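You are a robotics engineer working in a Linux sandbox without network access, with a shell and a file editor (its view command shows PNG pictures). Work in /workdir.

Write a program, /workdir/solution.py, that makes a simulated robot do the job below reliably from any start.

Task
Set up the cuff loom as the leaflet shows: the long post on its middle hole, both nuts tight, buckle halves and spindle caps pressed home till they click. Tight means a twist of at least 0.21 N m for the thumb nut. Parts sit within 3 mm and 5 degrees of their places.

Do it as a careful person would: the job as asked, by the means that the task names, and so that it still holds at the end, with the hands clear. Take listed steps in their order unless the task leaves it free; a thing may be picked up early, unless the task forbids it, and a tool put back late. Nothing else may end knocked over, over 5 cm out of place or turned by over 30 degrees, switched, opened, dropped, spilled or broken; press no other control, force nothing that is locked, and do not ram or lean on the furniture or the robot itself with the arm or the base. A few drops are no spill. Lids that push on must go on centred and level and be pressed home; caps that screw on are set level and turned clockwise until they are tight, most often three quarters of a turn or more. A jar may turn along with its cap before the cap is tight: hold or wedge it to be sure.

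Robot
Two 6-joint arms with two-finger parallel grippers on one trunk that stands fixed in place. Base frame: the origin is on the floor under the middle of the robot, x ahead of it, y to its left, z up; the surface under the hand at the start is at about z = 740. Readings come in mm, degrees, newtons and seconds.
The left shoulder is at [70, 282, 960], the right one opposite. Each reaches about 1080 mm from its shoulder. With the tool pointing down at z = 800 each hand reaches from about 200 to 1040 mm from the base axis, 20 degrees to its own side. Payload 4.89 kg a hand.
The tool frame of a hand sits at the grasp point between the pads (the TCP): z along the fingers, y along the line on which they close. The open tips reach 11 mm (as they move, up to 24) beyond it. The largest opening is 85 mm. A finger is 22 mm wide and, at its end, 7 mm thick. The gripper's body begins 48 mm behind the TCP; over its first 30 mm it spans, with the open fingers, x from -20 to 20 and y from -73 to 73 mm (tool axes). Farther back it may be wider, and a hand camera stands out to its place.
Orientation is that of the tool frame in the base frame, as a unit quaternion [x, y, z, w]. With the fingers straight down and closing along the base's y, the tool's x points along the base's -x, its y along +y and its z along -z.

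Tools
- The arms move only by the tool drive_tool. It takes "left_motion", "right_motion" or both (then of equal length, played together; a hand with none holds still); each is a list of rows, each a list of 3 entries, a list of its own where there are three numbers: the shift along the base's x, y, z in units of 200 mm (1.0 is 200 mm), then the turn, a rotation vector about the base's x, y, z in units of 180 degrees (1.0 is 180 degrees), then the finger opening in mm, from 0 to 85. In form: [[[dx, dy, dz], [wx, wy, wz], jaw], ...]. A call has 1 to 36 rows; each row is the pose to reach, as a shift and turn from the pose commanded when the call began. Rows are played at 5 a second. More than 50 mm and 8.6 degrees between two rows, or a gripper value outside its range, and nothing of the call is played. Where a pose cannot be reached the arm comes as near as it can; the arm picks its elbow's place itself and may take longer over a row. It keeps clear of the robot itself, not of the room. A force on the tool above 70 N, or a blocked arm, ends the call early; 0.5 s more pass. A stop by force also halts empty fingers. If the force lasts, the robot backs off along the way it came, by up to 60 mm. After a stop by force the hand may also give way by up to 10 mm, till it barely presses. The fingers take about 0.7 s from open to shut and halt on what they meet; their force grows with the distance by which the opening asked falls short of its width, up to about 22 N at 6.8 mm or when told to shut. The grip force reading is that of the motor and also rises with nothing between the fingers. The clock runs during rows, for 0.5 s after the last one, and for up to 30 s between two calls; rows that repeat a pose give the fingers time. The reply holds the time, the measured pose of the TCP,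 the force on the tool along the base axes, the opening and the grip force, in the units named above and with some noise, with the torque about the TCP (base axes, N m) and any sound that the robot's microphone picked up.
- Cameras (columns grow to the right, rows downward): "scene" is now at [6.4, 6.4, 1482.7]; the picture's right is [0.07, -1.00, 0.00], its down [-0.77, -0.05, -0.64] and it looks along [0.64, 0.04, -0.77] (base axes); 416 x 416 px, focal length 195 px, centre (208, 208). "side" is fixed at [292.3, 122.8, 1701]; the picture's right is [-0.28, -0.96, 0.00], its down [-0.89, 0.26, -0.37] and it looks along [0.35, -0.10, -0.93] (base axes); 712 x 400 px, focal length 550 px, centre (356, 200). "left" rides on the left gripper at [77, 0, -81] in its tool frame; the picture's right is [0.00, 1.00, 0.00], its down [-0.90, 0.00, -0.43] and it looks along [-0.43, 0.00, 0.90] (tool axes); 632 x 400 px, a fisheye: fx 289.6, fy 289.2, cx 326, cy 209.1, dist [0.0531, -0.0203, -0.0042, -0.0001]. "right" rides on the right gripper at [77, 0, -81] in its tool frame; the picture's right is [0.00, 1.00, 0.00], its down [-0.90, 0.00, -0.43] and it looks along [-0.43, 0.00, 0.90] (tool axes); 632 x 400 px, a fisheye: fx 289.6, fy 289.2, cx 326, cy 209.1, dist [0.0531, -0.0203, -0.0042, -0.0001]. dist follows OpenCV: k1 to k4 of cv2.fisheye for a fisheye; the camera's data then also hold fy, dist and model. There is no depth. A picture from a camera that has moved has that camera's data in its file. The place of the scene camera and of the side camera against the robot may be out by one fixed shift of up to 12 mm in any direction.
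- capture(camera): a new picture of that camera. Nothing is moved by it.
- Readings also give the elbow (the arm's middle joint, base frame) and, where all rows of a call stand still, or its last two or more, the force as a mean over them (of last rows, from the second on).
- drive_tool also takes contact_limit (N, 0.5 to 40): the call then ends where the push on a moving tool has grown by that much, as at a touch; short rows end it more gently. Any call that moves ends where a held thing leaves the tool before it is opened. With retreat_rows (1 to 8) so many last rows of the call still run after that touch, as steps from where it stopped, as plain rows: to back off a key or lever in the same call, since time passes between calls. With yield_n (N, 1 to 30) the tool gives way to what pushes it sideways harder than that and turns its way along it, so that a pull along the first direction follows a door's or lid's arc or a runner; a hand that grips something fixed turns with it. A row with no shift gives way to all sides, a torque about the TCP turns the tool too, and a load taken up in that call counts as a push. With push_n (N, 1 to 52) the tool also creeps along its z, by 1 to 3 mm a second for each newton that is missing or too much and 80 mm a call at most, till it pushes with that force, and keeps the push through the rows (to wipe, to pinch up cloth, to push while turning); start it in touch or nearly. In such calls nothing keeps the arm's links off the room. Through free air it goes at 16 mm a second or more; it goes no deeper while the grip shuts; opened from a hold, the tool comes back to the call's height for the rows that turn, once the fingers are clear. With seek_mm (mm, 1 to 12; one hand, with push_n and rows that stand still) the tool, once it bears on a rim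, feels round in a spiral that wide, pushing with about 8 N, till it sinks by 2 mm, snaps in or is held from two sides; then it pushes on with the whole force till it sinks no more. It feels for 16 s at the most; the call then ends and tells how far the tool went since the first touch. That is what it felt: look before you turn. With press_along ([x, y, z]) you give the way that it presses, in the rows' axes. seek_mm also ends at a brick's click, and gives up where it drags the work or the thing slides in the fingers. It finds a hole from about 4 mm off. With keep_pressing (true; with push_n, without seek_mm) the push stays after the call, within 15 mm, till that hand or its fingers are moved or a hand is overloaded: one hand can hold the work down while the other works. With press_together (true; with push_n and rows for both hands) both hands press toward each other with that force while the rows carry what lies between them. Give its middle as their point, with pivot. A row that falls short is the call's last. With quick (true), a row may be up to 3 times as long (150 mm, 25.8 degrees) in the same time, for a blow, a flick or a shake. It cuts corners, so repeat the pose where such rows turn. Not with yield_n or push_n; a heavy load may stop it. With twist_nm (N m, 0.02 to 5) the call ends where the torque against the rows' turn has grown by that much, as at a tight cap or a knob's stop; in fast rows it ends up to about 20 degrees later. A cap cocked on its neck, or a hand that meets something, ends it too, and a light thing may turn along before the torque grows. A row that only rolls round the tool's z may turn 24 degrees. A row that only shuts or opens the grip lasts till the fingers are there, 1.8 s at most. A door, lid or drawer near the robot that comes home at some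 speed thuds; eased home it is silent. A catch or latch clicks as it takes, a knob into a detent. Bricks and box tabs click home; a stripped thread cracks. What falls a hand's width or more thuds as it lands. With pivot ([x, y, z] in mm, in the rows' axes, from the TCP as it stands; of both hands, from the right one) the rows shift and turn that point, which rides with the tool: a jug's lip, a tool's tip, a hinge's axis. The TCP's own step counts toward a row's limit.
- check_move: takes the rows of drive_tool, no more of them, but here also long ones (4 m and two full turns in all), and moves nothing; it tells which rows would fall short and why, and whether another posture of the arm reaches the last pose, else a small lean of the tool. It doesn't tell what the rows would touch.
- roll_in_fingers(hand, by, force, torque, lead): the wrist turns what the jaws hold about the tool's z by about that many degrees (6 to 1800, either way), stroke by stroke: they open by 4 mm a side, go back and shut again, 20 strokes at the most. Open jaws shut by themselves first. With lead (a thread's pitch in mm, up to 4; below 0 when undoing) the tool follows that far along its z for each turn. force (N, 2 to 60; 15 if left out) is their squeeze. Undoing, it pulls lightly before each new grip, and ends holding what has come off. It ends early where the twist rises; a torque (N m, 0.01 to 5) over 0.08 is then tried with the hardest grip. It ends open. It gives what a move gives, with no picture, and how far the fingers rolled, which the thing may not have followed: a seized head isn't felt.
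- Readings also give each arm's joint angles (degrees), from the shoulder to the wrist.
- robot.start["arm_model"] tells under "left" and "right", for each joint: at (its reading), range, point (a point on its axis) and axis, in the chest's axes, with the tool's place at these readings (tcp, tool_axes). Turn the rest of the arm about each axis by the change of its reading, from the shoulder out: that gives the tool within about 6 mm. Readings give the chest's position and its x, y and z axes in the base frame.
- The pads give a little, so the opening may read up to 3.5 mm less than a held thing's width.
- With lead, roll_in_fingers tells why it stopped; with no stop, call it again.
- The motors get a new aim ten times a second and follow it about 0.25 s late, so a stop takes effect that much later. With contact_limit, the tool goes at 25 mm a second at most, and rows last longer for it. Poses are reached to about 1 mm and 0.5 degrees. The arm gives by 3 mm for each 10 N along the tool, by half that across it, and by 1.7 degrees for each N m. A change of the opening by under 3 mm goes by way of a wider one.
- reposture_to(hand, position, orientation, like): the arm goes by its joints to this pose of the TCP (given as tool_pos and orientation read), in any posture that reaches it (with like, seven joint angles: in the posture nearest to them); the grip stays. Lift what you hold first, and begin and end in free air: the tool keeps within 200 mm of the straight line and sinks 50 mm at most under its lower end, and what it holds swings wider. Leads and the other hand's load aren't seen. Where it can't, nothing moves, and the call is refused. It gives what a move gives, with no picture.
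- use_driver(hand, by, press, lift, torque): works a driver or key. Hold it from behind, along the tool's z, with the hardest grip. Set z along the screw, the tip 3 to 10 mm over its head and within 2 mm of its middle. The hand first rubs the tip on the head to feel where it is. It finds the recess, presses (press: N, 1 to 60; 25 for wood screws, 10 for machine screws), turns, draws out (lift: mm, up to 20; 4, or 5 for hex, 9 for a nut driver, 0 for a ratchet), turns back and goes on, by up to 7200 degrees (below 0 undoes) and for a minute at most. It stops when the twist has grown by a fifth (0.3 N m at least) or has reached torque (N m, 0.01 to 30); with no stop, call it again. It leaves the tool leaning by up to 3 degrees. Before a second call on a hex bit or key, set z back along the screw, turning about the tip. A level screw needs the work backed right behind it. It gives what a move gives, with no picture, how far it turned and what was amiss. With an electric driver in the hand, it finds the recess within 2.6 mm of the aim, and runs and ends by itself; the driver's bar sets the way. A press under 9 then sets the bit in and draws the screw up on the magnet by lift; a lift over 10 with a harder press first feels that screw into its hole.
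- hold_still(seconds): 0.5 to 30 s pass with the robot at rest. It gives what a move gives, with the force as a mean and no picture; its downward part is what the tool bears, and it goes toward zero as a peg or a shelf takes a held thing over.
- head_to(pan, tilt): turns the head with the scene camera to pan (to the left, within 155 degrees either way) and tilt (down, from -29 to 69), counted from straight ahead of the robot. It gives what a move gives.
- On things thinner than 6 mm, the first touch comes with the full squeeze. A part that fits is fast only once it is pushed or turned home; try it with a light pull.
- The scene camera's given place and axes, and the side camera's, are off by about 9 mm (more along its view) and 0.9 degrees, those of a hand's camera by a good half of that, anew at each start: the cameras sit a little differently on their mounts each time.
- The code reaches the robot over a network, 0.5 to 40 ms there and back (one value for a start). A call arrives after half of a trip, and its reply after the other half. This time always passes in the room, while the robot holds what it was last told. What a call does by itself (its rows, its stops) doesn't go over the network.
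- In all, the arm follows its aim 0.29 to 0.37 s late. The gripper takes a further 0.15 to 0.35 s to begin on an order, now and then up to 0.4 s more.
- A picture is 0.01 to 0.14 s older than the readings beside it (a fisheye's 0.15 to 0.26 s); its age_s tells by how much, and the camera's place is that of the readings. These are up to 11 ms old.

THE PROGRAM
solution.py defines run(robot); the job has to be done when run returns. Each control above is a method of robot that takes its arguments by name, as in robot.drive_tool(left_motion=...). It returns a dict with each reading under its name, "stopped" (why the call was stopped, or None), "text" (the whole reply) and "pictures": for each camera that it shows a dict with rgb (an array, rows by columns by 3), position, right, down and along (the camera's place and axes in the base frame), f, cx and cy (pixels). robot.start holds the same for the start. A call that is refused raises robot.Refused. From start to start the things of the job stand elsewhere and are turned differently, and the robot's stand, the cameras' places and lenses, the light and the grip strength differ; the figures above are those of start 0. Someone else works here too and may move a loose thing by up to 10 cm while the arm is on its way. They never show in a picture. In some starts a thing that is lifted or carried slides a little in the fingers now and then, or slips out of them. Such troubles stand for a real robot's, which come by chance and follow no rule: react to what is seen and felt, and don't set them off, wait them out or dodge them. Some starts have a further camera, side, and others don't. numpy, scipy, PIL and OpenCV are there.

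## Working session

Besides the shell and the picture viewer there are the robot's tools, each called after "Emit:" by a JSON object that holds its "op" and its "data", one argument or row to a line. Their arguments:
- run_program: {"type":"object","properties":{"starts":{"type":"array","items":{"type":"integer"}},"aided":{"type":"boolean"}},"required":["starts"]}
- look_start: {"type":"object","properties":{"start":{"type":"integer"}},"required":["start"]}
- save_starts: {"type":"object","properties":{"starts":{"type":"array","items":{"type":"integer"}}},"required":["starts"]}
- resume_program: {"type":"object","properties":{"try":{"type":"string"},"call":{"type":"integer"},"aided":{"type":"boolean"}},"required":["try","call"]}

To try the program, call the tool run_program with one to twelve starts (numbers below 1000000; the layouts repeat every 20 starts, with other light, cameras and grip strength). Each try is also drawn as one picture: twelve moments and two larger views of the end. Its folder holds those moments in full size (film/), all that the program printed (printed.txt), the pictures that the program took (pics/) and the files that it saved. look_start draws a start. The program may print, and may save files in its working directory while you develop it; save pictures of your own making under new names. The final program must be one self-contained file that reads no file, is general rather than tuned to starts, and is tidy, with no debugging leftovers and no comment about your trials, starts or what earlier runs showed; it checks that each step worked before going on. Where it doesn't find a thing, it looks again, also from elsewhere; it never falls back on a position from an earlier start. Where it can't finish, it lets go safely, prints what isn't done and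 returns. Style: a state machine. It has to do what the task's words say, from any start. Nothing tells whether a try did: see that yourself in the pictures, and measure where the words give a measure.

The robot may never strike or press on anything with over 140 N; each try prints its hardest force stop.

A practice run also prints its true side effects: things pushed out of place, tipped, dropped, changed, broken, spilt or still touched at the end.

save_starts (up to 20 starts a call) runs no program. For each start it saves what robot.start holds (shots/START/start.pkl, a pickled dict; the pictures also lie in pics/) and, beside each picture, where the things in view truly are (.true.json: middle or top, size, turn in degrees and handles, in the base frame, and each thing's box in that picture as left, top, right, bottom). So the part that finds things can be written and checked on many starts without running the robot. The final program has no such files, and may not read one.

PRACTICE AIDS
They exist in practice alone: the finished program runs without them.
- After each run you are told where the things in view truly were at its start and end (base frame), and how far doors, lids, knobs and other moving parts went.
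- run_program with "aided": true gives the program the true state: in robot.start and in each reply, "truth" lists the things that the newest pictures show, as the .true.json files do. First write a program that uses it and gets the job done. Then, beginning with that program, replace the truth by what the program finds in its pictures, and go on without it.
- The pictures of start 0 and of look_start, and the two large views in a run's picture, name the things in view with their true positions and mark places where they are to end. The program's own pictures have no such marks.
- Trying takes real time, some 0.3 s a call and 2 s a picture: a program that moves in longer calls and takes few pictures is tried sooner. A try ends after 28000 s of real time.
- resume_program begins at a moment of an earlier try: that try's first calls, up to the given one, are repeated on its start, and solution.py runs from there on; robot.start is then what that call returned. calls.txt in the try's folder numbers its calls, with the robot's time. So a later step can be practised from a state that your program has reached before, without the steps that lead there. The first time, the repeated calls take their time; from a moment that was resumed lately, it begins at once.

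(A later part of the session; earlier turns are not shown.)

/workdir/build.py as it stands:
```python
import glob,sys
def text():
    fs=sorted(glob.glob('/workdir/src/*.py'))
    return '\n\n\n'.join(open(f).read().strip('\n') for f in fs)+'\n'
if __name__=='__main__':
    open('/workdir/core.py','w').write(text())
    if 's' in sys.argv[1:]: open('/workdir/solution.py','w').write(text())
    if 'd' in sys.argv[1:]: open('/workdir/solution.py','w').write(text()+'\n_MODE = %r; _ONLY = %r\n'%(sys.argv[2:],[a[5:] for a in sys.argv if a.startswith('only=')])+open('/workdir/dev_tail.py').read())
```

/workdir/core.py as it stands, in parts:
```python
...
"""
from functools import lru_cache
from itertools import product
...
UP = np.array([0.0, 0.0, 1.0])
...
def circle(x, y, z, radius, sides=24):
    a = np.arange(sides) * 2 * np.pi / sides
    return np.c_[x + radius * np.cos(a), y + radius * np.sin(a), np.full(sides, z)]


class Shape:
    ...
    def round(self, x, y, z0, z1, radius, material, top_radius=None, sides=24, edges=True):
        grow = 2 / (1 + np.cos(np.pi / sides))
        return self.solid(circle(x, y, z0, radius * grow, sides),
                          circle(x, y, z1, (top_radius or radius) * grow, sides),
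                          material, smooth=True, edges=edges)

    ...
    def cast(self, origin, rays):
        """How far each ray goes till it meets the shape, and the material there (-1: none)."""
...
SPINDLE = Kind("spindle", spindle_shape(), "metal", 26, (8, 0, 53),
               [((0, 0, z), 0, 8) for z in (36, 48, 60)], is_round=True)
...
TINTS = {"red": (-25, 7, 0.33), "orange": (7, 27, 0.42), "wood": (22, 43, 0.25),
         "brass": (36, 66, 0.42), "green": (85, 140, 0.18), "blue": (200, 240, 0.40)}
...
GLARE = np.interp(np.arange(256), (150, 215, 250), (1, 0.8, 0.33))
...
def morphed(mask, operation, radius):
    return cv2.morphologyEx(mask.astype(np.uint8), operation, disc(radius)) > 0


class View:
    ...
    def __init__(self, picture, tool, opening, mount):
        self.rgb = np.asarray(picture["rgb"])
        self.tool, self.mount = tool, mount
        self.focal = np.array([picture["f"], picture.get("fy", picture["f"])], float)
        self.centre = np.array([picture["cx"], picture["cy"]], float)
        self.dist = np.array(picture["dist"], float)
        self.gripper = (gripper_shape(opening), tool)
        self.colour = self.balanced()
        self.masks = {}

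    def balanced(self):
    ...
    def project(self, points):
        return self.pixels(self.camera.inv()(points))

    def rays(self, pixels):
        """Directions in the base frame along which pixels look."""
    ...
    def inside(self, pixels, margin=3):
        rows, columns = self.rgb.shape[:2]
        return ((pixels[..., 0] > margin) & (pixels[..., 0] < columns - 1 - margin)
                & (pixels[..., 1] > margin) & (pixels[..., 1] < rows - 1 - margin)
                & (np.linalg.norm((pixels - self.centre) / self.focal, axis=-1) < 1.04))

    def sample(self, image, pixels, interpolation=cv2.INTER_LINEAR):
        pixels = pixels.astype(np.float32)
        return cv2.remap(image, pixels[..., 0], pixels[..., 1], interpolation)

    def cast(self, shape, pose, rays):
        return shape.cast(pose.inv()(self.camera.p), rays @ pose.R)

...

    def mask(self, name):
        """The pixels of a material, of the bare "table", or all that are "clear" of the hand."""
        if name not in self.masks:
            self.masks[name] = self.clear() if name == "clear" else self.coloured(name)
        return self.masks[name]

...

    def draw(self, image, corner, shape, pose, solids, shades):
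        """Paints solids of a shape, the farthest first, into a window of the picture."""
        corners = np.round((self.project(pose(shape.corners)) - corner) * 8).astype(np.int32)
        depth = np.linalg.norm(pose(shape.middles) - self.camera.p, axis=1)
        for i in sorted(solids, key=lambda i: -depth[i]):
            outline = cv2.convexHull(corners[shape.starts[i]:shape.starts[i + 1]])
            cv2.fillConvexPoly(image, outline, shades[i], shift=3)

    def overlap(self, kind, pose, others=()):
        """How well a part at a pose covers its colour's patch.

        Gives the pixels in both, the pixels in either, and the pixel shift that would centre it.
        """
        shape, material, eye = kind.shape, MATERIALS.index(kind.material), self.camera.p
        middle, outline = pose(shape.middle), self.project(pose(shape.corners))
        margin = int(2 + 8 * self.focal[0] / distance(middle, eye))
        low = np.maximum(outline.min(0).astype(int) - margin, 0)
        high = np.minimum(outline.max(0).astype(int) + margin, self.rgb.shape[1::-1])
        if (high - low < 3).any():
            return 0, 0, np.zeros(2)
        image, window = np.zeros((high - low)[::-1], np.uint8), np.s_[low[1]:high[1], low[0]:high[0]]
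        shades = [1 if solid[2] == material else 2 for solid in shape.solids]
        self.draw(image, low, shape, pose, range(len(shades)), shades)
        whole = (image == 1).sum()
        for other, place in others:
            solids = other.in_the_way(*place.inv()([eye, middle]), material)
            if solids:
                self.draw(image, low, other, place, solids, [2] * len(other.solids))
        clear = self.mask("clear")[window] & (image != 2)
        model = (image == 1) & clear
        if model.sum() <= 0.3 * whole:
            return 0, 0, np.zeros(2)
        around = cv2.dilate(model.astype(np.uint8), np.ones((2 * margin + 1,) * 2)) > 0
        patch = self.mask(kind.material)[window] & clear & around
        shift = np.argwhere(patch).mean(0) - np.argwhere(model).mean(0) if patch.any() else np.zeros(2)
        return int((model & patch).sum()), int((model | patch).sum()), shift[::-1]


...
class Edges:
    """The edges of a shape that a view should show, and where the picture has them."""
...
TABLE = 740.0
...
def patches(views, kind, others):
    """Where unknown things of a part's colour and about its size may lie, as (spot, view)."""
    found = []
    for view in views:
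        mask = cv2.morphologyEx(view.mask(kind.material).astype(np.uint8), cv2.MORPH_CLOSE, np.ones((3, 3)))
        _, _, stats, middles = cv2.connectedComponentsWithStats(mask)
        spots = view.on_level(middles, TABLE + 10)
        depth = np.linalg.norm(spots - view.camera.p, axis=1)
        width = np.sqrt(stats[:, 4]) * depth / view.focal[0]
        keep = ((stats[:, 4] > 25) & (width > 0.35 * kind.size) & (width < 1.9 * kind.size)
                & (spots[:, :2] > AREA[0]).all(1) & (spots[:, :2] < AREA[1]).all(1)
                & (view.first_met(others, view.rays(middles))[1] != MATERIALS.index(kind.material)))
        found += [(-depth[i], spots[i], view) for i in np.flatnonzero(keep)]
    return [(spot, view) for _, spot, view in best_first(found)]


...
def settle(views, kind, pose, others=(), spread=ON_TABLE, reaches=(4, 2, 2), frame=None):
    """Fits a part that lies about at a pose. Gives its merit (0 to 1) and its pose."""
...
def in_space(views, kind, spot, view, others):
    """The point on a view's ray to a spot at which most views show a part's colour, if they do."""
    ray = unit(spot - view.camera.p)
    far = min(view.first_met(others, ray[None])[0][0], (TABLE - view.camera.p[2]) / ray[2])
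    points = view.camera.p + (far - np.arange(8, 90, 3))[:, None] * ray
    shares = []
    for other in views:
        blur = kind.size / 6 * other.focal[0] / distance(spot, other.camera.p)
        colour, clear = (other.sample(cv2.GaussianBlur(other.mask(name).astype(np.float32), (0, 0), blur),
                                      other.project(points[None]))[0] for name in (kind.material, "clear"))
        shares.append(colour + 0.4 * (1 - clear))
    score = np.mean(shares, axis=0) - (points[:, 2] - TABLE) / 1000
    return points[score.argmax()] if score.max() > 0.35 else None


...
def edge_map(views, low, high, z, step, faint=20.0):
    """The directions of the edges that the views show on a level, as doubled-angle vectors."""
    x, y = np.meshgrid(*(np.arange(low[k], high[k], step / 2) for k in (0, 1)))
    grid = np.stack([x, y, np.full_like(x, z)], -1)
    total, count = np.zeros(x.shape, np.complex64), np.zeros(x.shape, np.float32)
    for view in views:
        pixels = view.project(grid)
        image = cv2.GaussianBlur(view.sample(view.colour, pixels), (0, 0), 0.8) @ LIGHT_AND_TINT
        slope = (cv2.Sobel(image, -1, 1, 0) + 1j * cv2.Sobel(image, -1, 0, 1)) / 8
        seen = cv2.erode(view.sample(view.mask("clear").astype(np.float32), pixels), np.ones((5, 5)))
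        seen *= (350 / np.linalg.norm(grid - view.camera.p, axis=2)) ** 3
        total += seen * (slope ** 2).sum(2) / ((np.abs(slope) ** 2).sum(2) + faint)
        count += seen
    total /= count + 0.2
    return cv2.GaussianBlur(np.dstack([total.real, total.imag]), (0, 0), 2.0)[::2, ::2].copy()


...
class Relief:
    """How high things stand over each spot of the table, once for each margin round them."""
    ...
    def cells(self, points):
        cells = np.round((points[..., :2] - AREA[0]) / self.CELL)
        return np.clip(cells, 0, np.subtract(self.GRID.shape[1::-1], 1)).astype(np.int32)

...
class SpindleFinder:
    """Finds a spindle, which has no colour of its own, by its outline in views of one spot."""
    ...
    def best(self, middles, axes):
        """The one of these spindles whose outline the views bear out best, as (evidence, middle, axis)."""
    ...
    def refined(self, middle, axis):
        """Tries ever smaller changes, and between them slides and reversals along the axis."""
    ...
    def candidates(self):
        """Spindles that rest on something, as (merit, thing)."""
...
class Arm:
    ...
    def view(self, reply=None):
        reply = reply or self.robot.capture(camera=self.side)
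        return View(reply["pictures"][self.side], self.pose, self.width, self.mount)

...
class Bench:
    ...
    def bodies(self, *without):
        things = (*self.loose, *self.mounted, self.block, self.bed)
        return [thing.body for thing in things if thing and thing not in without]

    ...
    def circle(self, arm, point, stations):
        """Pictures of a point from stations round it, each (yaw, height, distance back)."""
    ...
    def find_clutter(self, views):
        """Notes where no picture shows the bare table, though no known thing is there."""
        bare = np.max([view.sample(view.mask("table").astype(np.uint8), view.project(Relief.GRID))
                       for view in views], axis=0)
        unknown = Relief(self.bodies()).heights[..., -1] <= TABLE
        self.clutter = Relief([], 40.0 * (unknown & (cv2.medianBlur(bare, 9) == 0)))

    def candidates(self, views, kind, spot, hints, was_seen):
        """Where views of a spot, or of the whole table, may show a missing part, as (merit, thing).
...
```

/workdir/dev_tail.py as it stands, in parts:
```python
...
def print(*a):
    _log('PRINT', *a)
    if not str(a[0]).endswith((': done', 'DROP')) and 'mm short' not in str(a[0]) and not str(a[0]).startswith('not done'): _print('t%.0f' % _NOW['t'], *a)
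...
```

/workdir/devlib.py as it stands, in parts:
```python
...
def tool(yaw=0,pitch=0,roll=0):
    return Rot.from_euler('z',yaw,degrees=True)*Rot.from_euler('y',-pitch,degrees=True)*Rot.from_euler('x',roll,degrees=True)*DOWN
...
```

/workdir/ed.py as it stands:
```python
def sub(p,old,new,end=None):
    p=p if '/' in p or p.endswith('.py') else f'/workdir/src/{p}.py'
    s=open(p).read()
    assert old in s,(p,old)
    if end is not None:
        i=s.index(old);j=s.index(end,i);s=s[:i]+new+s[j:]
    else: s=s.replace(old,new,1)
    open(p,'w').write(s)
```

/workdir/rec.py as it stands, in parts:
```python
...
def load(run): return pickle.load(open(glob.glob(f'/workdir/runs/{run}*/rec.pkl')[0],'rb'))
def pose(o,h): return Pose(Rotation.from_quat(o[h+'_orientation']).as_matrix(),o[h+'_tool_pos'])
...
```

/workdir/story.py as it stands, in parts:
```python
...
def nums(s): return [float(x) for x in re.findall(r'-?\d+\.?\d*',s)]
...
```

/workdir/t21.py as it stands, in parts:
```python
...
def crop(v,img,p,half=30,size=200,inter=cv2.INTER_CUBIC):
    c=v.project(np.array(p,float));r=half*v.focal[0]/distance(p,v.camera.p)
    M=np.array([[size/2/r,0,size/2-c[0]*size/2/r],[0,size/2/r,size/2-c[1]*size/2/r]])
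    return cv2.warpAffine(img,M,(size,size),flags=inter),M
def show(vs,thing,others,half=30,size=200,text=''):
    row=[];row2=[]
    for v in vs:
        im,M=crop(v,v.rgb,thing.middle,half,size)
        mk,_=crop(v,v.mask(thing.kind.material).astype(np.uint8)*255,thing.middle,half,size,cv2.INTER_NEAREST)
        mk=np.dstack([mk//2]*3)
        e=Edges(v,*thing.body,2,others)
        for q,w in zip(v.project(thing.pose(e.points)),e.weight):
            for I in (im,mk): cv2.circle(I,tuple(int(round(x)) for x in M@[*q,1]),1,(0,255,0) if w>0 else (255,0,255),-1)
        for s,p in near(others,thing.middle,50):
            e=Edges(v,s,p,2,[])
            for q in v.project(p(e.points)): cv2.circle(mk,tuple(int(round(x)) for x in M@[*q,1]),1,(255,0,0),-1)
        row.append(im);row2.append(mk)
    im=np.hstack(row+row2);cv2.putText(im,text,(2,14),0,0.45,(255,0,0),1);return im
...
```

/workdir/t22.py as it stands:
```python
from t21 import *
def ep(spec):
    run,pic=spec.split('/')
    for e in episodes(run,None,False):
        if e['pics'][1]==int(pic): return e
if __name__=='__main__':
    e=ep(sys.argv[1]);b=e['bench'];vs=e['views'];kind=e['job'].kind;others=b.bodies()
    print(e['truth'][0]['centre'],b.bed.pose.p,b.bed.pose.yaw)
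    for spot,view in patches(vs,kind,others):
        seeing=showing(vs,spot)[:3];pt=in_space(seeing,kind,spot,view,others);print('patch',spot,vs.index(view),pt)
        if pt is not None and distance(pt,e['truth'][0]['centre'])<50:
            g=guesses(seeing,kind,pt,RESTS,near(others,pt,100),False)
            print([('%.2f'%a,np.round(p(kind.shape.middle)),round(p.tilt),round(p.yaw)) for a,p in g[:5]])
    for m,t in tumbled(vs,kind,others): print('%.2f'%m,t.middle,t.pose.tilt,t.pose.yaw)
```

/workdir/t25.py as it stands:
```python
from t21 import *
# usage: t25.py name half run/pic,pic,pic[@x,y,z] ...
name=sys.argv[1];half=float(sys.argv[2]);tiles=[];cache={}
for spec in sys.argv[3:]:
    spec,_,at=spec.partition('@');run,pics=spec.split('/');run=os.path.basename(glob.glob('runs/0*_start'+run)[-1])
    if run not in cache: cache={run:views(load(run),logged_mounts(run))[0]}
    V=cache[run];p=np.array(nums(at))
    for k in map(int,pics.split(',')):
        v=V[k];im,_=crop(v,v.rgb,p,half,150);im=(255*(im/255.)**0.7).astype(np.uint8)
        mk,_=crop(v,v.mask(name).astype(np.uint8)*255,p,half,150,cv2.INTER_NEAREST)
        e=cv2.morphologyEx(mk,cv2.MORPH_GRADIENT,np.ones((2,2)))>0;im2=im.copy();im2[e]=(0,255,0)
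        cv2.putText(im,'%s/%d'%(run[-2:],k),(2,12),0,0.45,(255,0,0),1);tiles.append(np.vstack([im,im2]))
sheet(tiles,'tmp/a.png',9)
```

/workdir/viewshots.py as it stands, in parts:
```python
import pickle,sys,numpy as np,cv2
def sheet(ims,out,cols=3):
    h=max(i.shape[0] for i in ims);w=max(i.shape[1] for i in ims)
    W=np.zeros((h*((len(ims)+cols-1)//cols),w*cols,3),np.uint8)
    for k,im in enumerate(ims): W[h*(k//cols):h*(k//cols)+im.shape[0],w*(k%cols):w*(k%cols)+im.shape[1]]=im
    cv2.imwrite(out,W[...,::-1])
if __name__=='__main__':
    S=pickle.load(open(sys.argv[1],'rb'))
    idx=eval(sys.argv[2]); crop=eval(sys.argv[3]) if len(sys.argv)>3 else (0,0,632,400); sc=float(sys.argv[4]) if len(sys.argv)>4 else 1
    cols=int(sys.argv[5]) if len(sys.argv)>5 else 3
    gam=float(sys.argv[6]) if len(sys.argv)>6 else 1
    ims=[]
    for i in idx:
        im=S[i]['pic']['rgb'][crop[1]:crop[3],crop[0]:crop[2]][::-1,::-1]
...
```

View /workdir/tmp/a.png

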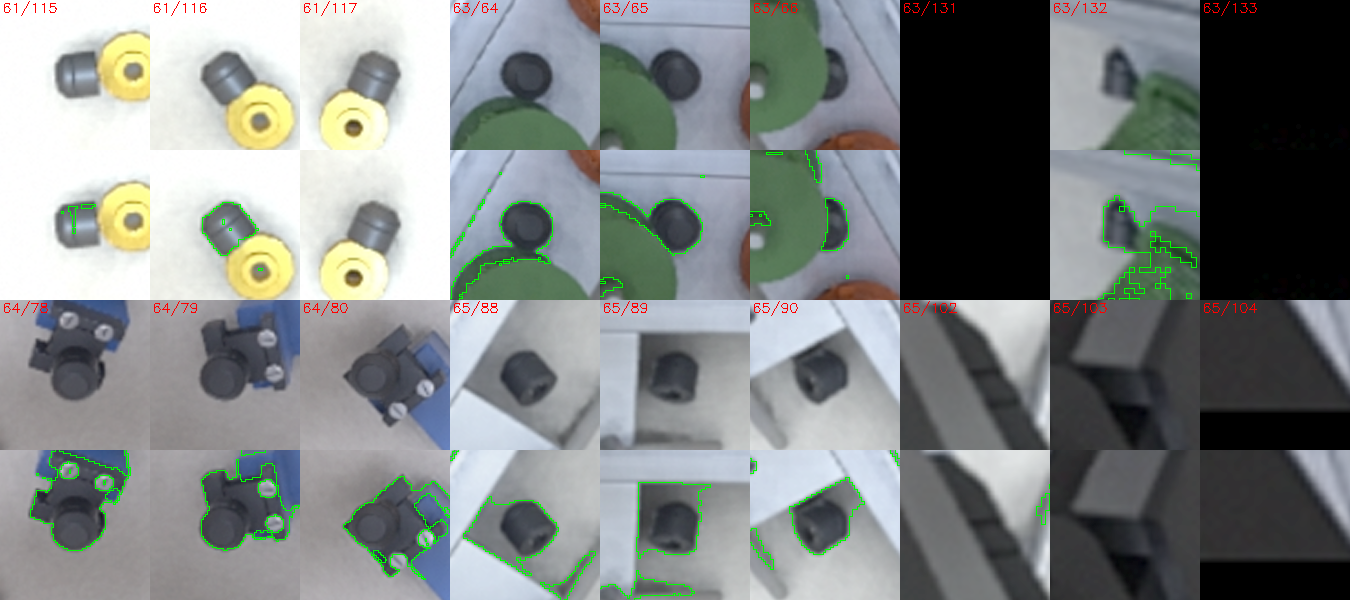

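```bash
cd /workdir && python3 story.py 60,61,62,63,64,65,66,67 'spindle of' | cut -c1-170 | grep -v '^\S* *\[take c[0-9]* . z8.. lean0 pen0\] <FORCED DROP> *$\|^.. \[take c[0-9]* . z8.. lean0 pen0\] <FORCED DROP> *$'; for s in 62 64 66; do python3 story.py $s 'green bobbin' | cut -c1-170 | awk '/z79[0-9] lean0/{n++} n>=1' | head -8; done;  python3 story.py 66 'orange bobbin' | cut -c1-170 | awk '/z79[0-9] lean0/{n++} n>=1' | head -8
```

```text
  p76 0.85 (736,31,763) t95/95 d1 [take c63 r z782 lean5 pen33] <slipped out of th> 
  p80 0.76 (712,14,748) t95/95 d2 [take c68 r z766 lean5 pen34] SET held 0.81 t/30 d4 down z810 lean60 
  p85 0.72 (357,-34,747) t94/95 d1 [take c39 r z764 lean54 pen15] held 0.96 t/1 d1 appr fffpres <done> 
<isn't where it wa> 
  p92 0.68 (814,-55,776) t150/6 d104 
  p95 0.55 (772,-8,752) t102/6 d51 
  p99 0.57 (748,24,781) t1/6 d4 
  p103 0.58 (748,24,780) t1/6 d4 
  p107 0.86 (745,23,780) t3/6 d3 
  <the spindle is nowhere to > <PRINT GIVING UP spindle of>
  p59 0.77 (660,122,756) t75/74 d1 [take c48 l z784 lean35 pen14] held 0.80 t/1 d1 appr fffpres <done> 
  p66 0.72 (707,37,754) t73/71 d2 [take c37 l z773 lean33 pen10] held 0.82 t/2 d2 appr fffpres <done>
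  p62 0.88 (722,-115,747) t95/95 d1 [take c41 r z768 lean35 pen18] held 0.77 t/0 d1 appr fpres <done> 
  p69 1.01 (695,-108,747) t94/95 d1 
  p72 0.85 (695,-108,748) t94/95 d1 [take c46 r z768 lean24 pen21] SET held 0.81 t/11 d1 down z794 lean60 
  p77 0.81 (374,-13,745) t94/95 d2 [take c41 r z764 lean54 pen17] held 0.77 t/2 d1 appr fffpres <done>
  p34 0.91 (549,93,768) t90/90 d1 [take c32 l z785 lean40 pen10] held 0.77 t/1 d6 appr fpres <stopped 10.1 mm short of i> with held 0.79 t/12 d2 appr fpres <done> 
  p42 0.81 (598,5,782) t0/0 d1 [take c1 l z822 lean0 pen0] pres <done>
  p27 0.72 (619,143,795) t0/0 d0 [take c1 l z835 lean0 pen0] held 0.72 t/1 d1 appr fpres <done> 
  p34 0.77 (637,68,758) t67/66 d3 [take c29 l z785 lean17 pen7] held 0.61 t/2 d5 appr fpres <done>
  p56 0.34 (631,234,766) t85/0 d129 
  p60 0.36 (701,146,785) t0/0 d19 
  p64 0.48 (699,147,784) t1/0 d21 
  p68 0.21 (699,145,785) t0/0 d21 
  <the spindle is nowhere to > <PRINT GIVING UP spindle of> 
  p72 1.05 (702,70,765) t95/95 d0 [take c37 l z784 lean45 pen14] held 0.81 t/0 d1 appr fpres <done>
  p61 0.89 (607,43,766) t90/90 d1 [take c34 l z785 lean40 pen12] held 0.94 t/0 d1 appr fpres <done> 
  p68 0.83 (656,-44,796) t1/0 d2 [take c2 r z836 lean1 pen0] held 0.65 t/1 d1 appr fpres <done>
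  p64 0.84 (720,30,777) t0/0 d1 [take c2 l z817 lean0 pen0] held 0.70 t/0 d1 appr fpres <done> 
  p71 0.81 (798,-26,779) t0/0 d2 [take c2 r z819 lean0 pen0] held 0.65 t/0 d1 appr fpres <done>
[take c2 r z791 lean0 pen0] <FORCED DROP> 
  p94 0.90 (688,-236,764) t90/90 d0 
  p97 0.83 (688,-237,763) t90/90 d2 [take c34 r z777 lean40 pen10] SET <the right hand can't reach> SET <the right hand can't reach> SET held 0.93 t/0 d1 down z778 lean51
  p102 0.90 (361,-6,767) t13/13 d0 [take c0 r z795 lean13 pen0] held 0.96 t/0 d1 appr fpres <done> 
[take c3 r z768 lean0 pen0] <FORCED DROP> 
  p116 0.92 (863,-285,749) t0/0 d0 [take c8 r z768 lean0 pen0] held 0.91 t/0 d1 appr fpres <done>
[take c2 r z791 lean0 pen0] <met something > 
  p48 0.95 (732,5,762) t0/0 d0 [take c2 l z791 lean0 pen0] <FORCED DROP> 
  p52 0.80 (692,1,764) t90/90 d1 [take c42 r z777 lean20 pen18] <closed to 42 m> 
  p56 0.84 (692,1,763) t91/90 d1 [take c46 r z774 lean29 pen13] <closed to 42 m> 
  p60 0.83 (693,3,763) t89/90 d1 [take c43 l z770 lean59 pen10] SET held 0.68 t/1 d1 down z774 lean30 
  p65 0.95 (360,0,762) t0/0 d1 [take c0 l z791 lean0 pen0] held 0.94 t/1 d0 appr fpres <done> 
[take c1 r z768 lean0 pen0] <FORCED DROP> 
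  p79 0.79 (937,111,750) t138/0 d343 
[take c2 r z791 lean0 pen0] <FORCED DROP> 
  p101 0.87 (730,-279,764) t89/90 d0 
  p104 0.83 (730,-279,764) t90/90 d0 [take c37 r z776 lean50 pen12] SET held 0.54 t/1 d1 down z770 lean39 
  p109 0.95 (421,0,761) t0/0 d1 [take c1 r z790 lean0 pen0] held 0.97 t/0 d1 appr fpres <done> 
[take c7 l z768 lean0 pen0] <FORCED DROP> 
  p175 0.89 (700,76,749) t180/180 d0 
  p178 0.90 (700,76,749) t180/180 d0 [take c95 l z767 lean40 pen61] SET held 0.89 t/121 d1 down z782 lean21 
  p183 0.85 (337,34,749) t155/154 d2 [take c70 r z771 lean45 pen48] SET held 0.68 t/92 d4 down z781 lean18 
[take c1 l z791 lean0 pen0] <FORCED DROP> 
  p75 0.89 (657,306,765) t89/90 d1 [take c47 l z778 lean19 pen18] <closed to 42 m> 
  p79 0.91 (658,307,764) t90/90 d0 [take c53 l z777 lean20 pen26] <closed to 42 m> 
  p83 0.89 (658,306,764) t90/90 d0 [take c58 l z776 lean10 pen34] <closed to 42 m> 
  p87 0.90 (658,307,764) t90/90 d1 [take c60 l z778 lean10 pen26] SET <slipped out of th> 
  p91 0.96 (437,133,762) t0/0 d1 
  p94 0.96 (438,133,762) t0/0 d1 [take c1 l z791 lean0 pen0] held 0.95 t/0 d1 appr fpres <done> 
[take c2 l z768 lean0 pen0] <FORCED DROP> 
```

```bash
cd /workdir && grep -h -B3 "can't reach" runs/021_start62/log.txt runs/021_start60/log.txt | cut -c1-330 | grep -v land; python3 - <<'E'
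from rec import *
for run in ('021_start62','021_start60'):
    R=load(run)
    for n,(name,kw,o) in enumerate(R):
        if 'out of reach' in o.get('text',''):
            h='left' if 'left_motion' in kw else 'right'
            print(n,[l for l in o['text'].split('\n') if 'reach' in l][0][:300]);print(R[n-1][2][h+'_joint angles'],o[h+'_joint angles'],len(kw[h+'_motion']))
E
python3 t25.py table 70 65/55,56,57,59,60,61@721,179,758
```

```text
STATE set_down green bobbin t1577
   #370 r t1581 [ 379.5 -236.1  915.7] yaw 179.6 tilt 39.6 F [-0.1 -0.4 -0.9] Tz 0.0 w 48.1 j6 12.4  | right hand out of reach, approached as far as the arm can: row 13 (row 13: the arm would meet the robot's body; short by 21.0 mm and 0.0 degrees)
PRINT green bobbin: the right hand can't reach that far
--
STATE set_down green bobbin t1583
   #373 r t1585 [ 342.7 -236.2  951.7] yaw -179.5 tilt 39.8 F [ 0.7  0.4 -0.1] Tz -0.01 w 48.1 j6 13.4  | right hand out of reach, approached as far as the arm can: row 4 (row 4: the arm would meet the robot's body; short by 15.0 mm and 0.0 degrees)
PRINT green bobbin: the right hand can't reach that far
--
STATE set_down nut of the short post t213
   #53 l t218 [366.4 410.2 890.3] yaw -165.7 tilt 19.9 F [ 0.6  0.5 -0.2] Tz -0.01 w 29.8 j6 -13.1  | left hand out of reach, approached as far as the arm can: row 15 (row 15: the arm would meet the robot's body; short by 10.0 mm and 0.0 degrees)
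PRINT nut of the short post: the left hand can't reach that far
370 right hand out of reach, approached as far as the arm can: row 13 (row 13: the arm would meet the robot's body; short by 21.0 mm and 0.0 degrees)
[7.6, 28.5, 0.0, 118.3, 185.6, 98.2, 10.0] [15.5, -8.6, 0.0, 158.9, 188.8, 100.0, 12.4] 36
373 right hand out of reach, approached as far as the arm can: row 4 (row 4: the arm would meet the robot's body; short by 15.0 mm and 0.0 degrees)
[15.5, -8.5, 0.0, 159.0, 189.1, 100.0, 12.4] [17.8, -26.6, 0.0, 159.0, 170.9, 100.8, 13.4] 36
53 left hand out of reach, approached as far as the arm can: row 15 (row 15: the arm would meet the robot's body; short by 10.0 mm and 0.0 degrees)
[-11.6, 32.0, 0.0, 99.5, 150.9, 85.9, -11.1] [-28.2, -31.1, 0.0, 158.7, 147.1, 85.4, -13.1] 36
```

View /workdir/tmp/a.png

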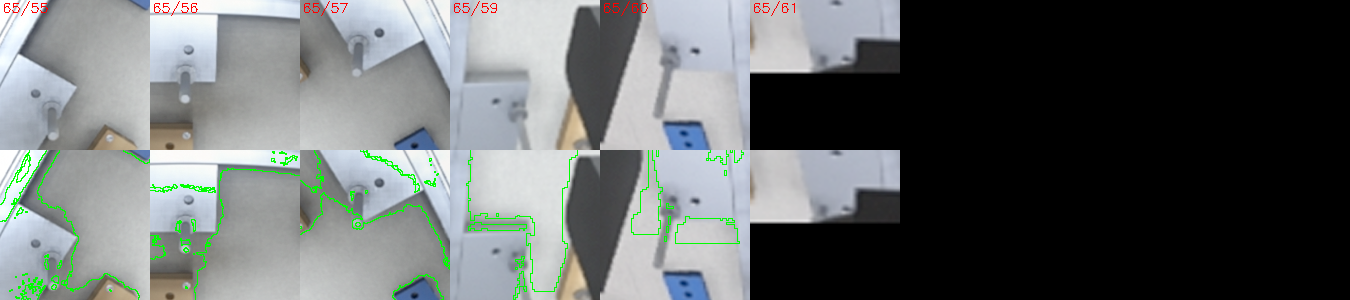

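```bash
cd /workdir && cat > t26.py <<'E'
from t22 import *
e=ep(sys.argv[1]);b=e['bench'];vs=e['views'];others=b.bodies();print([(t['centre'],t['tilt']) for t in e['truth']],[v.tool.p for v in vs],[t.middle for t in b.loose if t.kind is SPINDLE])
spot=vs[1].tool.p*(1,1,0)+(-20,0,850)
F=SpindleFinder(vs,spot,others)
for m,t in F.candidates(): print('%.2f'%m,t.middle,t.pose.tilt)
c=np.array(nums(sys.argv[2]))
print(F.best(c[None],UP[None]));ev,t=F.refined(c,UP);print(ev,t.middle,t.pose.tilt)
m,p=settle(vs,SPINDLE,t.pose,others,(3,3,3,4,4,4),(3,2,2));print(m,p(SPINDLE.shape.middle),p.tilt)
rows=[]
for v in vs:
    im,M=crop(v,v.rgb,c,50,300);E=Edges(v,SPINDLE.shape,p,2,others)
    for q,w in zip(v.project(p(E.points)),E.weight): cv2.circle(im,tuple(int(round(x)) for x in M@[*q,1]),1,(0,255,0) if w>0 else (255,0,255),-1)
    rows.append(im)
cv2.imwrite('tmp/a.png',np.hstack(rows)[...,::-1])
E
python3 t26.py 021_start65/56 705,155,795
```

```text
[([717.0, 143.0, 795.0], 0)] [array([716. , 133.3, 924.2]), array([731.4, 142.2, 924. ]), array([716.3, 150.5, 924.4])] [array([797.81,  74.24, 781.5 ])]
0.76 [717.12 142.43 794.14] 0.3287607996788414
0.33 [690.44 237.36 767.16] 87.8576544815677
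0.27 [689.62 201.85 759.98] 86.90268364517947
0.29 [649.78 220.91 766.44] 90.72026614682636
0.34 [842.48  63.35 790.74] 130.2204053736568
0.36 [842.69 138.22 785.45] 132.13512084610633
(np.float64(-0.11371769444152391), array([705., 155., 795.]), array([0., 0., 1.]))
0.07359976063445295 [709.64 154.63 845.05] 3.209605225627779
0.17276422764227642 [709.64 154.59 845.31] 3.391990873529346
```

View /workdir/tmp/a.png

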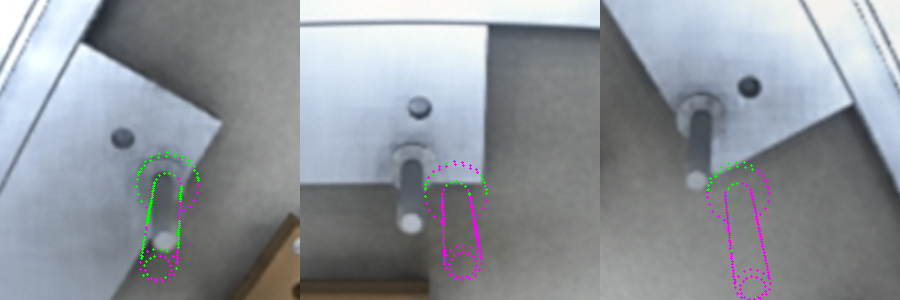

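```bash
cd /workdir && cp -r src src_021 && python3 - <<'E'
from ed import sub
sub('a_head','from functools import lru_cache','from functools import cached_property, lru_cache')
sub('d_view','''        self.masks = {}
''','''        self.known_masks = {}
''')
sub('d_view','''    def mask(self, name):''','''    @cached_property
    def clear(self):
        """The pixels that the hand doesn't hide."""
        rows, columns = self.rgb.shape[:2]
        grid = np.stack(np.meshgrid(np.arange(1.5, columns, 4), np.arange(1.5, rows, 4)), -1)
        open_ = self.cast(*self.gripper, self.rays(grid).reshape(-1, 3))[1] < 0
        clear = (self.inside(grid) & open_.reshape(grid.shape[:2])).astype(np.float32)
        return cv2.resize(clear, (columns, rows)) > 0.8

    def masks(self, name):
        """The pixels of a material or of the bare "table", by one or more measures."""
        if name not in self.known_masks:
            self.known_masks[name] = np.array(self.coloured(name)) & self.clear
        return self.known_masks[name]

    def coloured(self, name):
        hue, saturation, value = cv2.split(cv2.cvtColor(self.colour, cv2.COLOR_RGB2HSV))
        if name == "table":
            rough = cv2.morphologyEx(cv2.blur(value, (2, 2)), cv2.MORPH_GRADIENT, np.ones((3, 3)))
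            return [(saturation < 0.12) & (rough < 16) & (value > 85) & (value < 205)]
        if name == "black":  # How dark it looks depends on shade and glare.
            around = cv2.medianBlur(np.where(self.clear, value.clip(125, 255), 160)[::4, ::4].astype(np.uint8), 41)
            bluish = cv2.blur(self.colour[..., 2] - self.colour[..., 0], (3, 3)).clip(None, 12)
            light = (value - 2 * bluish) / cv2.resize(around, value.shape[::-1])
            return [(light < most) & (saturation < 0.4) for most in (0.22, 0.3, 0.4, 0.52, 0.66)]
        low, high, least = TINTS[name]
        found = ((hue - low) % 360 < high - low) & (saturation > least * GLARE[self.rgb.max(2)]) & (value > 35)
        if name == "brass":  # It mirrors what is round it, and the lamps.
            found |= (hue > 26) & (hue < high) & (saturation > 0.3) & morphed(found, cv2.MORPH_DILATE, 5)
            found |= (self.rgb.min(2) > 215) & morphed(found, cv2.MORPH_CLOSE, 12)
        return [found]

''',end='    def draw(')
sub('d_view','self.mask("clear")[window] &','self.clear[window] &')
sub('d_view','''        patch = self.mask(kind.material)[window] & clear & around
''','''        patch = max((mask[window] & clear & around for mask in self.masks(kind.material)),
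                    key=lambda patch: (model & patch).sum() / (model | patch).sum())
''')
sub('d_view3','''    for view in views:
        mask = cv2.morphologyEx(view.mask(kind.material).astype(np.uint8), cv2.MORPH_CLOSE, np.ones((3, 3)))
''','''    for view, mask in ((view, mask) for view in views for mask in view.masks(kind.material)):
        mask = cv2.morphologyEx(mask.astype(np.uint8), cv2.MORPH_CLOSE, np.ones((3, 3)))
''')
sub('d_view3','''cv2.GaussianBlur(other.mask(name).astype(np.float32), (0, 0), blur),
                                      other.project(points[None]))[0] for name in (kind.material, "clear"))''',
'''cv2.GaussianBlur(mask.astype(np.float32), (0, 0), blur),
                                      other.project(points[None]))[0]
                         for mask in (other.masks(kind.material).mean(0), other.clear))''')
sub('d_view3','view.mask("clear")','view.clear')
sub('f_bench','view.mask("table")','view.masks("table")[0]')
E
sed -i 's/v.mask(thing.kind.material).astype(np.uint8)\*255/(v.masks(thing.kind.material).mean(0)*255).astype(np.uint8)/' t21.py; sed -i 's/v.mask(name).astype(np.uint8)\*255/(v.masks(name).mean(0)*255).astype(np.uint8)/; s/im2\[e\]=(0,255,0)/im2=np.dstack([mk]*3)/' t25.py; python3 build.py; grep -n "\.mask(" core.py;  python3 t25.py black 32 61/115,116,117@335,15,750 63/64,65,66@584,37,767 63/117,118,119@591,-41,751 66/122,123,124@694,37,750 65/88,89,90@687,188,751 67/160,161,162@597,-48,768
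```

```text
(no output)
```

View /workdir/tmp/a.png

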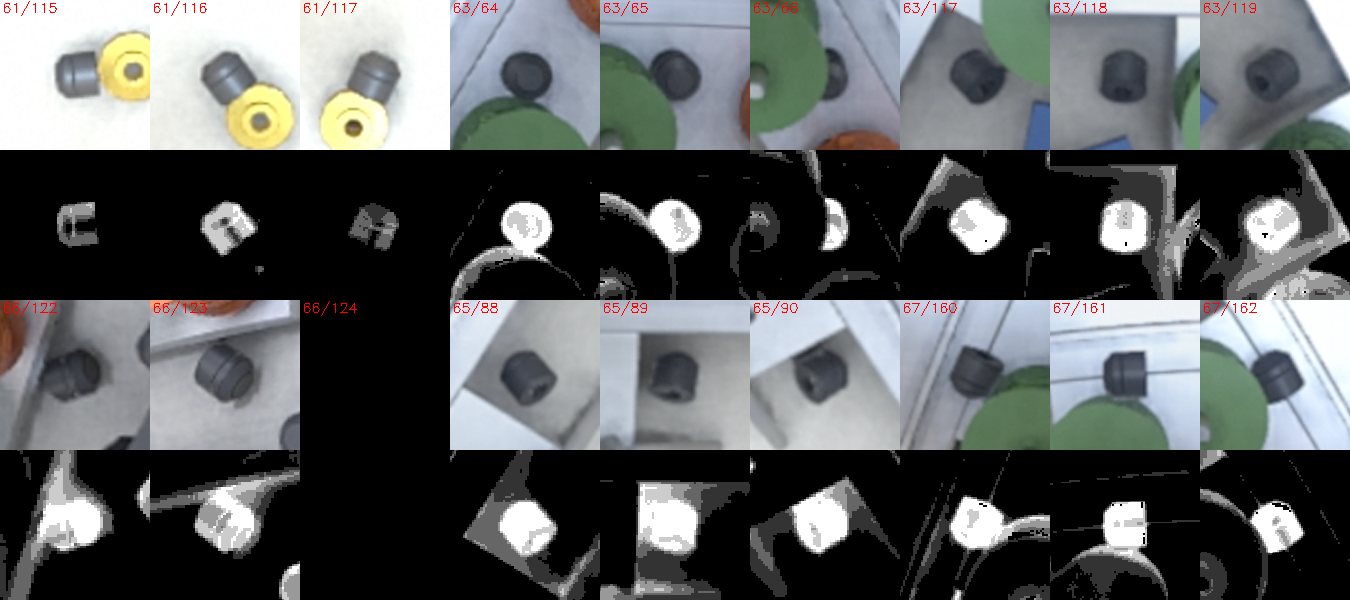

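```bash
cd /workdir && python3 - <<'E'
from ed import sub
sub('d_view','''            around = cv2.medianBlur(np.where(self.clear, value.clip(125, 255), 160)[::4, ::4].astype(np.uint8), 41)
''','''            small = np.where(self.clear, value.clip(125, 500), 160)[::4, ::4] / 2
            around = 2.0 * cv2.resize(cv2.medianBlur(small.astype(np.uint8), 41), value.shape[::-1])
''')
sub('d_view','/ cv2.resize(around, value.shape[::-1])','/ around')
E
python3 build.py; python3 - <<'E'
from t22 import *
ims=[]
for spec in ('021_start64/79','021_start63/94','021_start65/89'):
    e=ep(spec);b=e['bench']
    h=Relief(b.bodies()).heights[...,0]-TABLE;c=b.clutter.heights[...,0]-TABLE
    im=np.dstack([c*4,np.clip(h*3+60*(h>0),0,255),h*0]).astype(np.uint8)
    for r in open(glob.glob('runs/'+spec.split('/')[0]+'/log.txt')[0]):
        if 'candidates spindle cap' in r:
            for m,x in re.findall(r'cap (\d\.\d\d) \[(.*?)\]',r):
                if float(m)>0.55: cv2.circle(im,b.clutter.cells(np.array(nums(x))).tolist(),4,(255,255,255),-1)
    ims.append(np.ascontiguousarray(im.transpose(1,0,2)[::-1,::-1]))
cv2.imwrite('tmp/a.png',cv2.resize(np.hstack(ims),None,fx=0.6,fy=0.6)[...,::-1])
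E
```

```text
(no output)
```

View /workdir/tmp/a.png

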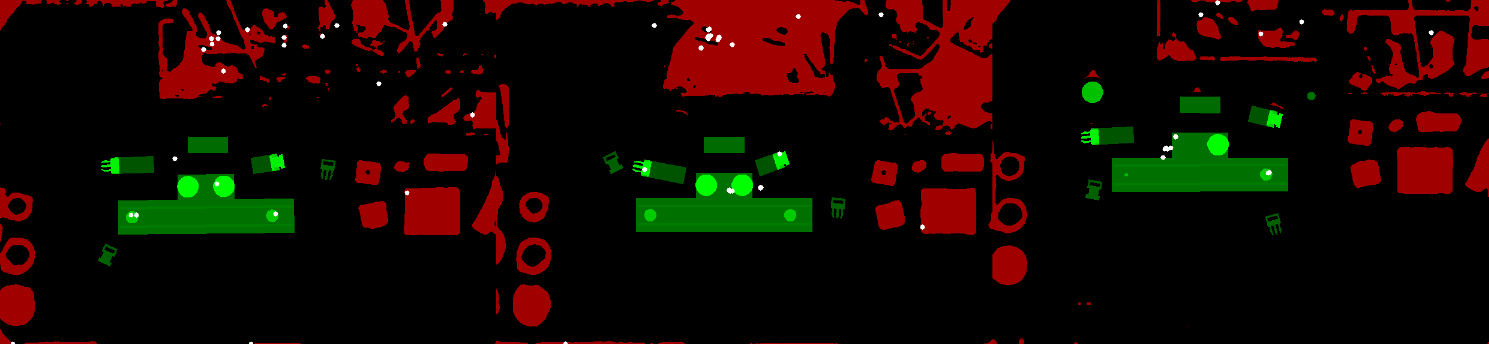

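```bash
cd /workdir && python3 - <<'E'
from t22 import *
ims=[]
for spec in ('021_start64/79','021_start63/94','021_start65/89','021_start61/106'):
    e=ep(spec);b=e['bench'];vs=b.first[0]
    tot=0;cnt=0
    for v in vs:
        val=v.colour.max(2);rough=cv2.morphologyEx(cv2.blur(val,(2,2)),cv2.MORPH_GRADIENT,np.ones((3,3)))>16
        px=v.project(Relief.GRID);tot=tot+v.sample((rough&v.clear).astype(np.float32),px);cnt=cnt+v.sample(v.clear.astype(np.float32),px)
    unknown=Relief(b.first[1]).heights[...,-1]<=TABLE
    busy=cv2.GaussianBlur(tot*unknown,(0,0),12)/(cv2.GaussianBlur(cnt,(0,0),12)+1e-3)
    h=Relief(b.first[1]).heights[...,0]-TABLE
    im=np.dstack([np.clip(busy*600,0,255),np.clip(h*3+60*(h>0),0,255),h*0]).astype(np.uint8);o=[]
    for r in open(glob.glob('runs/'+spec.split('/')[0]+'/log.txt')[0]):
        if 'candidates spindle cap' in r:
            for m,x in re.findall(r'cap (\d\.\d\d) \[(.*?)\]',r):
                c=b.clutter.cells(np.array(nums(x)))
                if float(m)>0.65: cv2.circle(im,c.tolist(),4,(255,255,255),-1);o.append('%d:%.2f'%(nums(x)[0],busy[c[1],c[0]]))
    print(spec,*o)
    ims.append(np.ascontiguousarray(im.transpose(1,0,2)[::-1,::-1]))
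cv2.imwrite('tmp/a.png',cv2.resize(np.hstack(ims),None,fx=0.45,fy=0.45)[...,::-1])
E
```

```text
021_start64/79 664:0.01 937:0.39 578:0.18 950:0.50 996:0.22 190:0.12 964:0.49
021_start63/94 584:0.00 971:0.55 584:0.00 968:0.60 584:0.00 967:0.60 585:0.00 584:0.00 965:0.59 584:0.00 966:0.60 584:0.00 986:0.60 939:0.30 591:0.01 967:0.49 591:0.01 969:0.51 964:0.49 591:0.01 949:0.57 591:0.01 961:0.56 591:0.01 676:0.04 941:0.31 591:0.01
021_start65/89 688:0.01 1054:0.36 688:0.01 687:0.01 688:0.01 1024:0.17 690:0.01 687:0.01 629:0.00 687:0.01 667:0.01
021_start61/106 659:0.02 942:0.18 643:0.00 944:0.18 665:0.03 337:0.00 919:0.37
```

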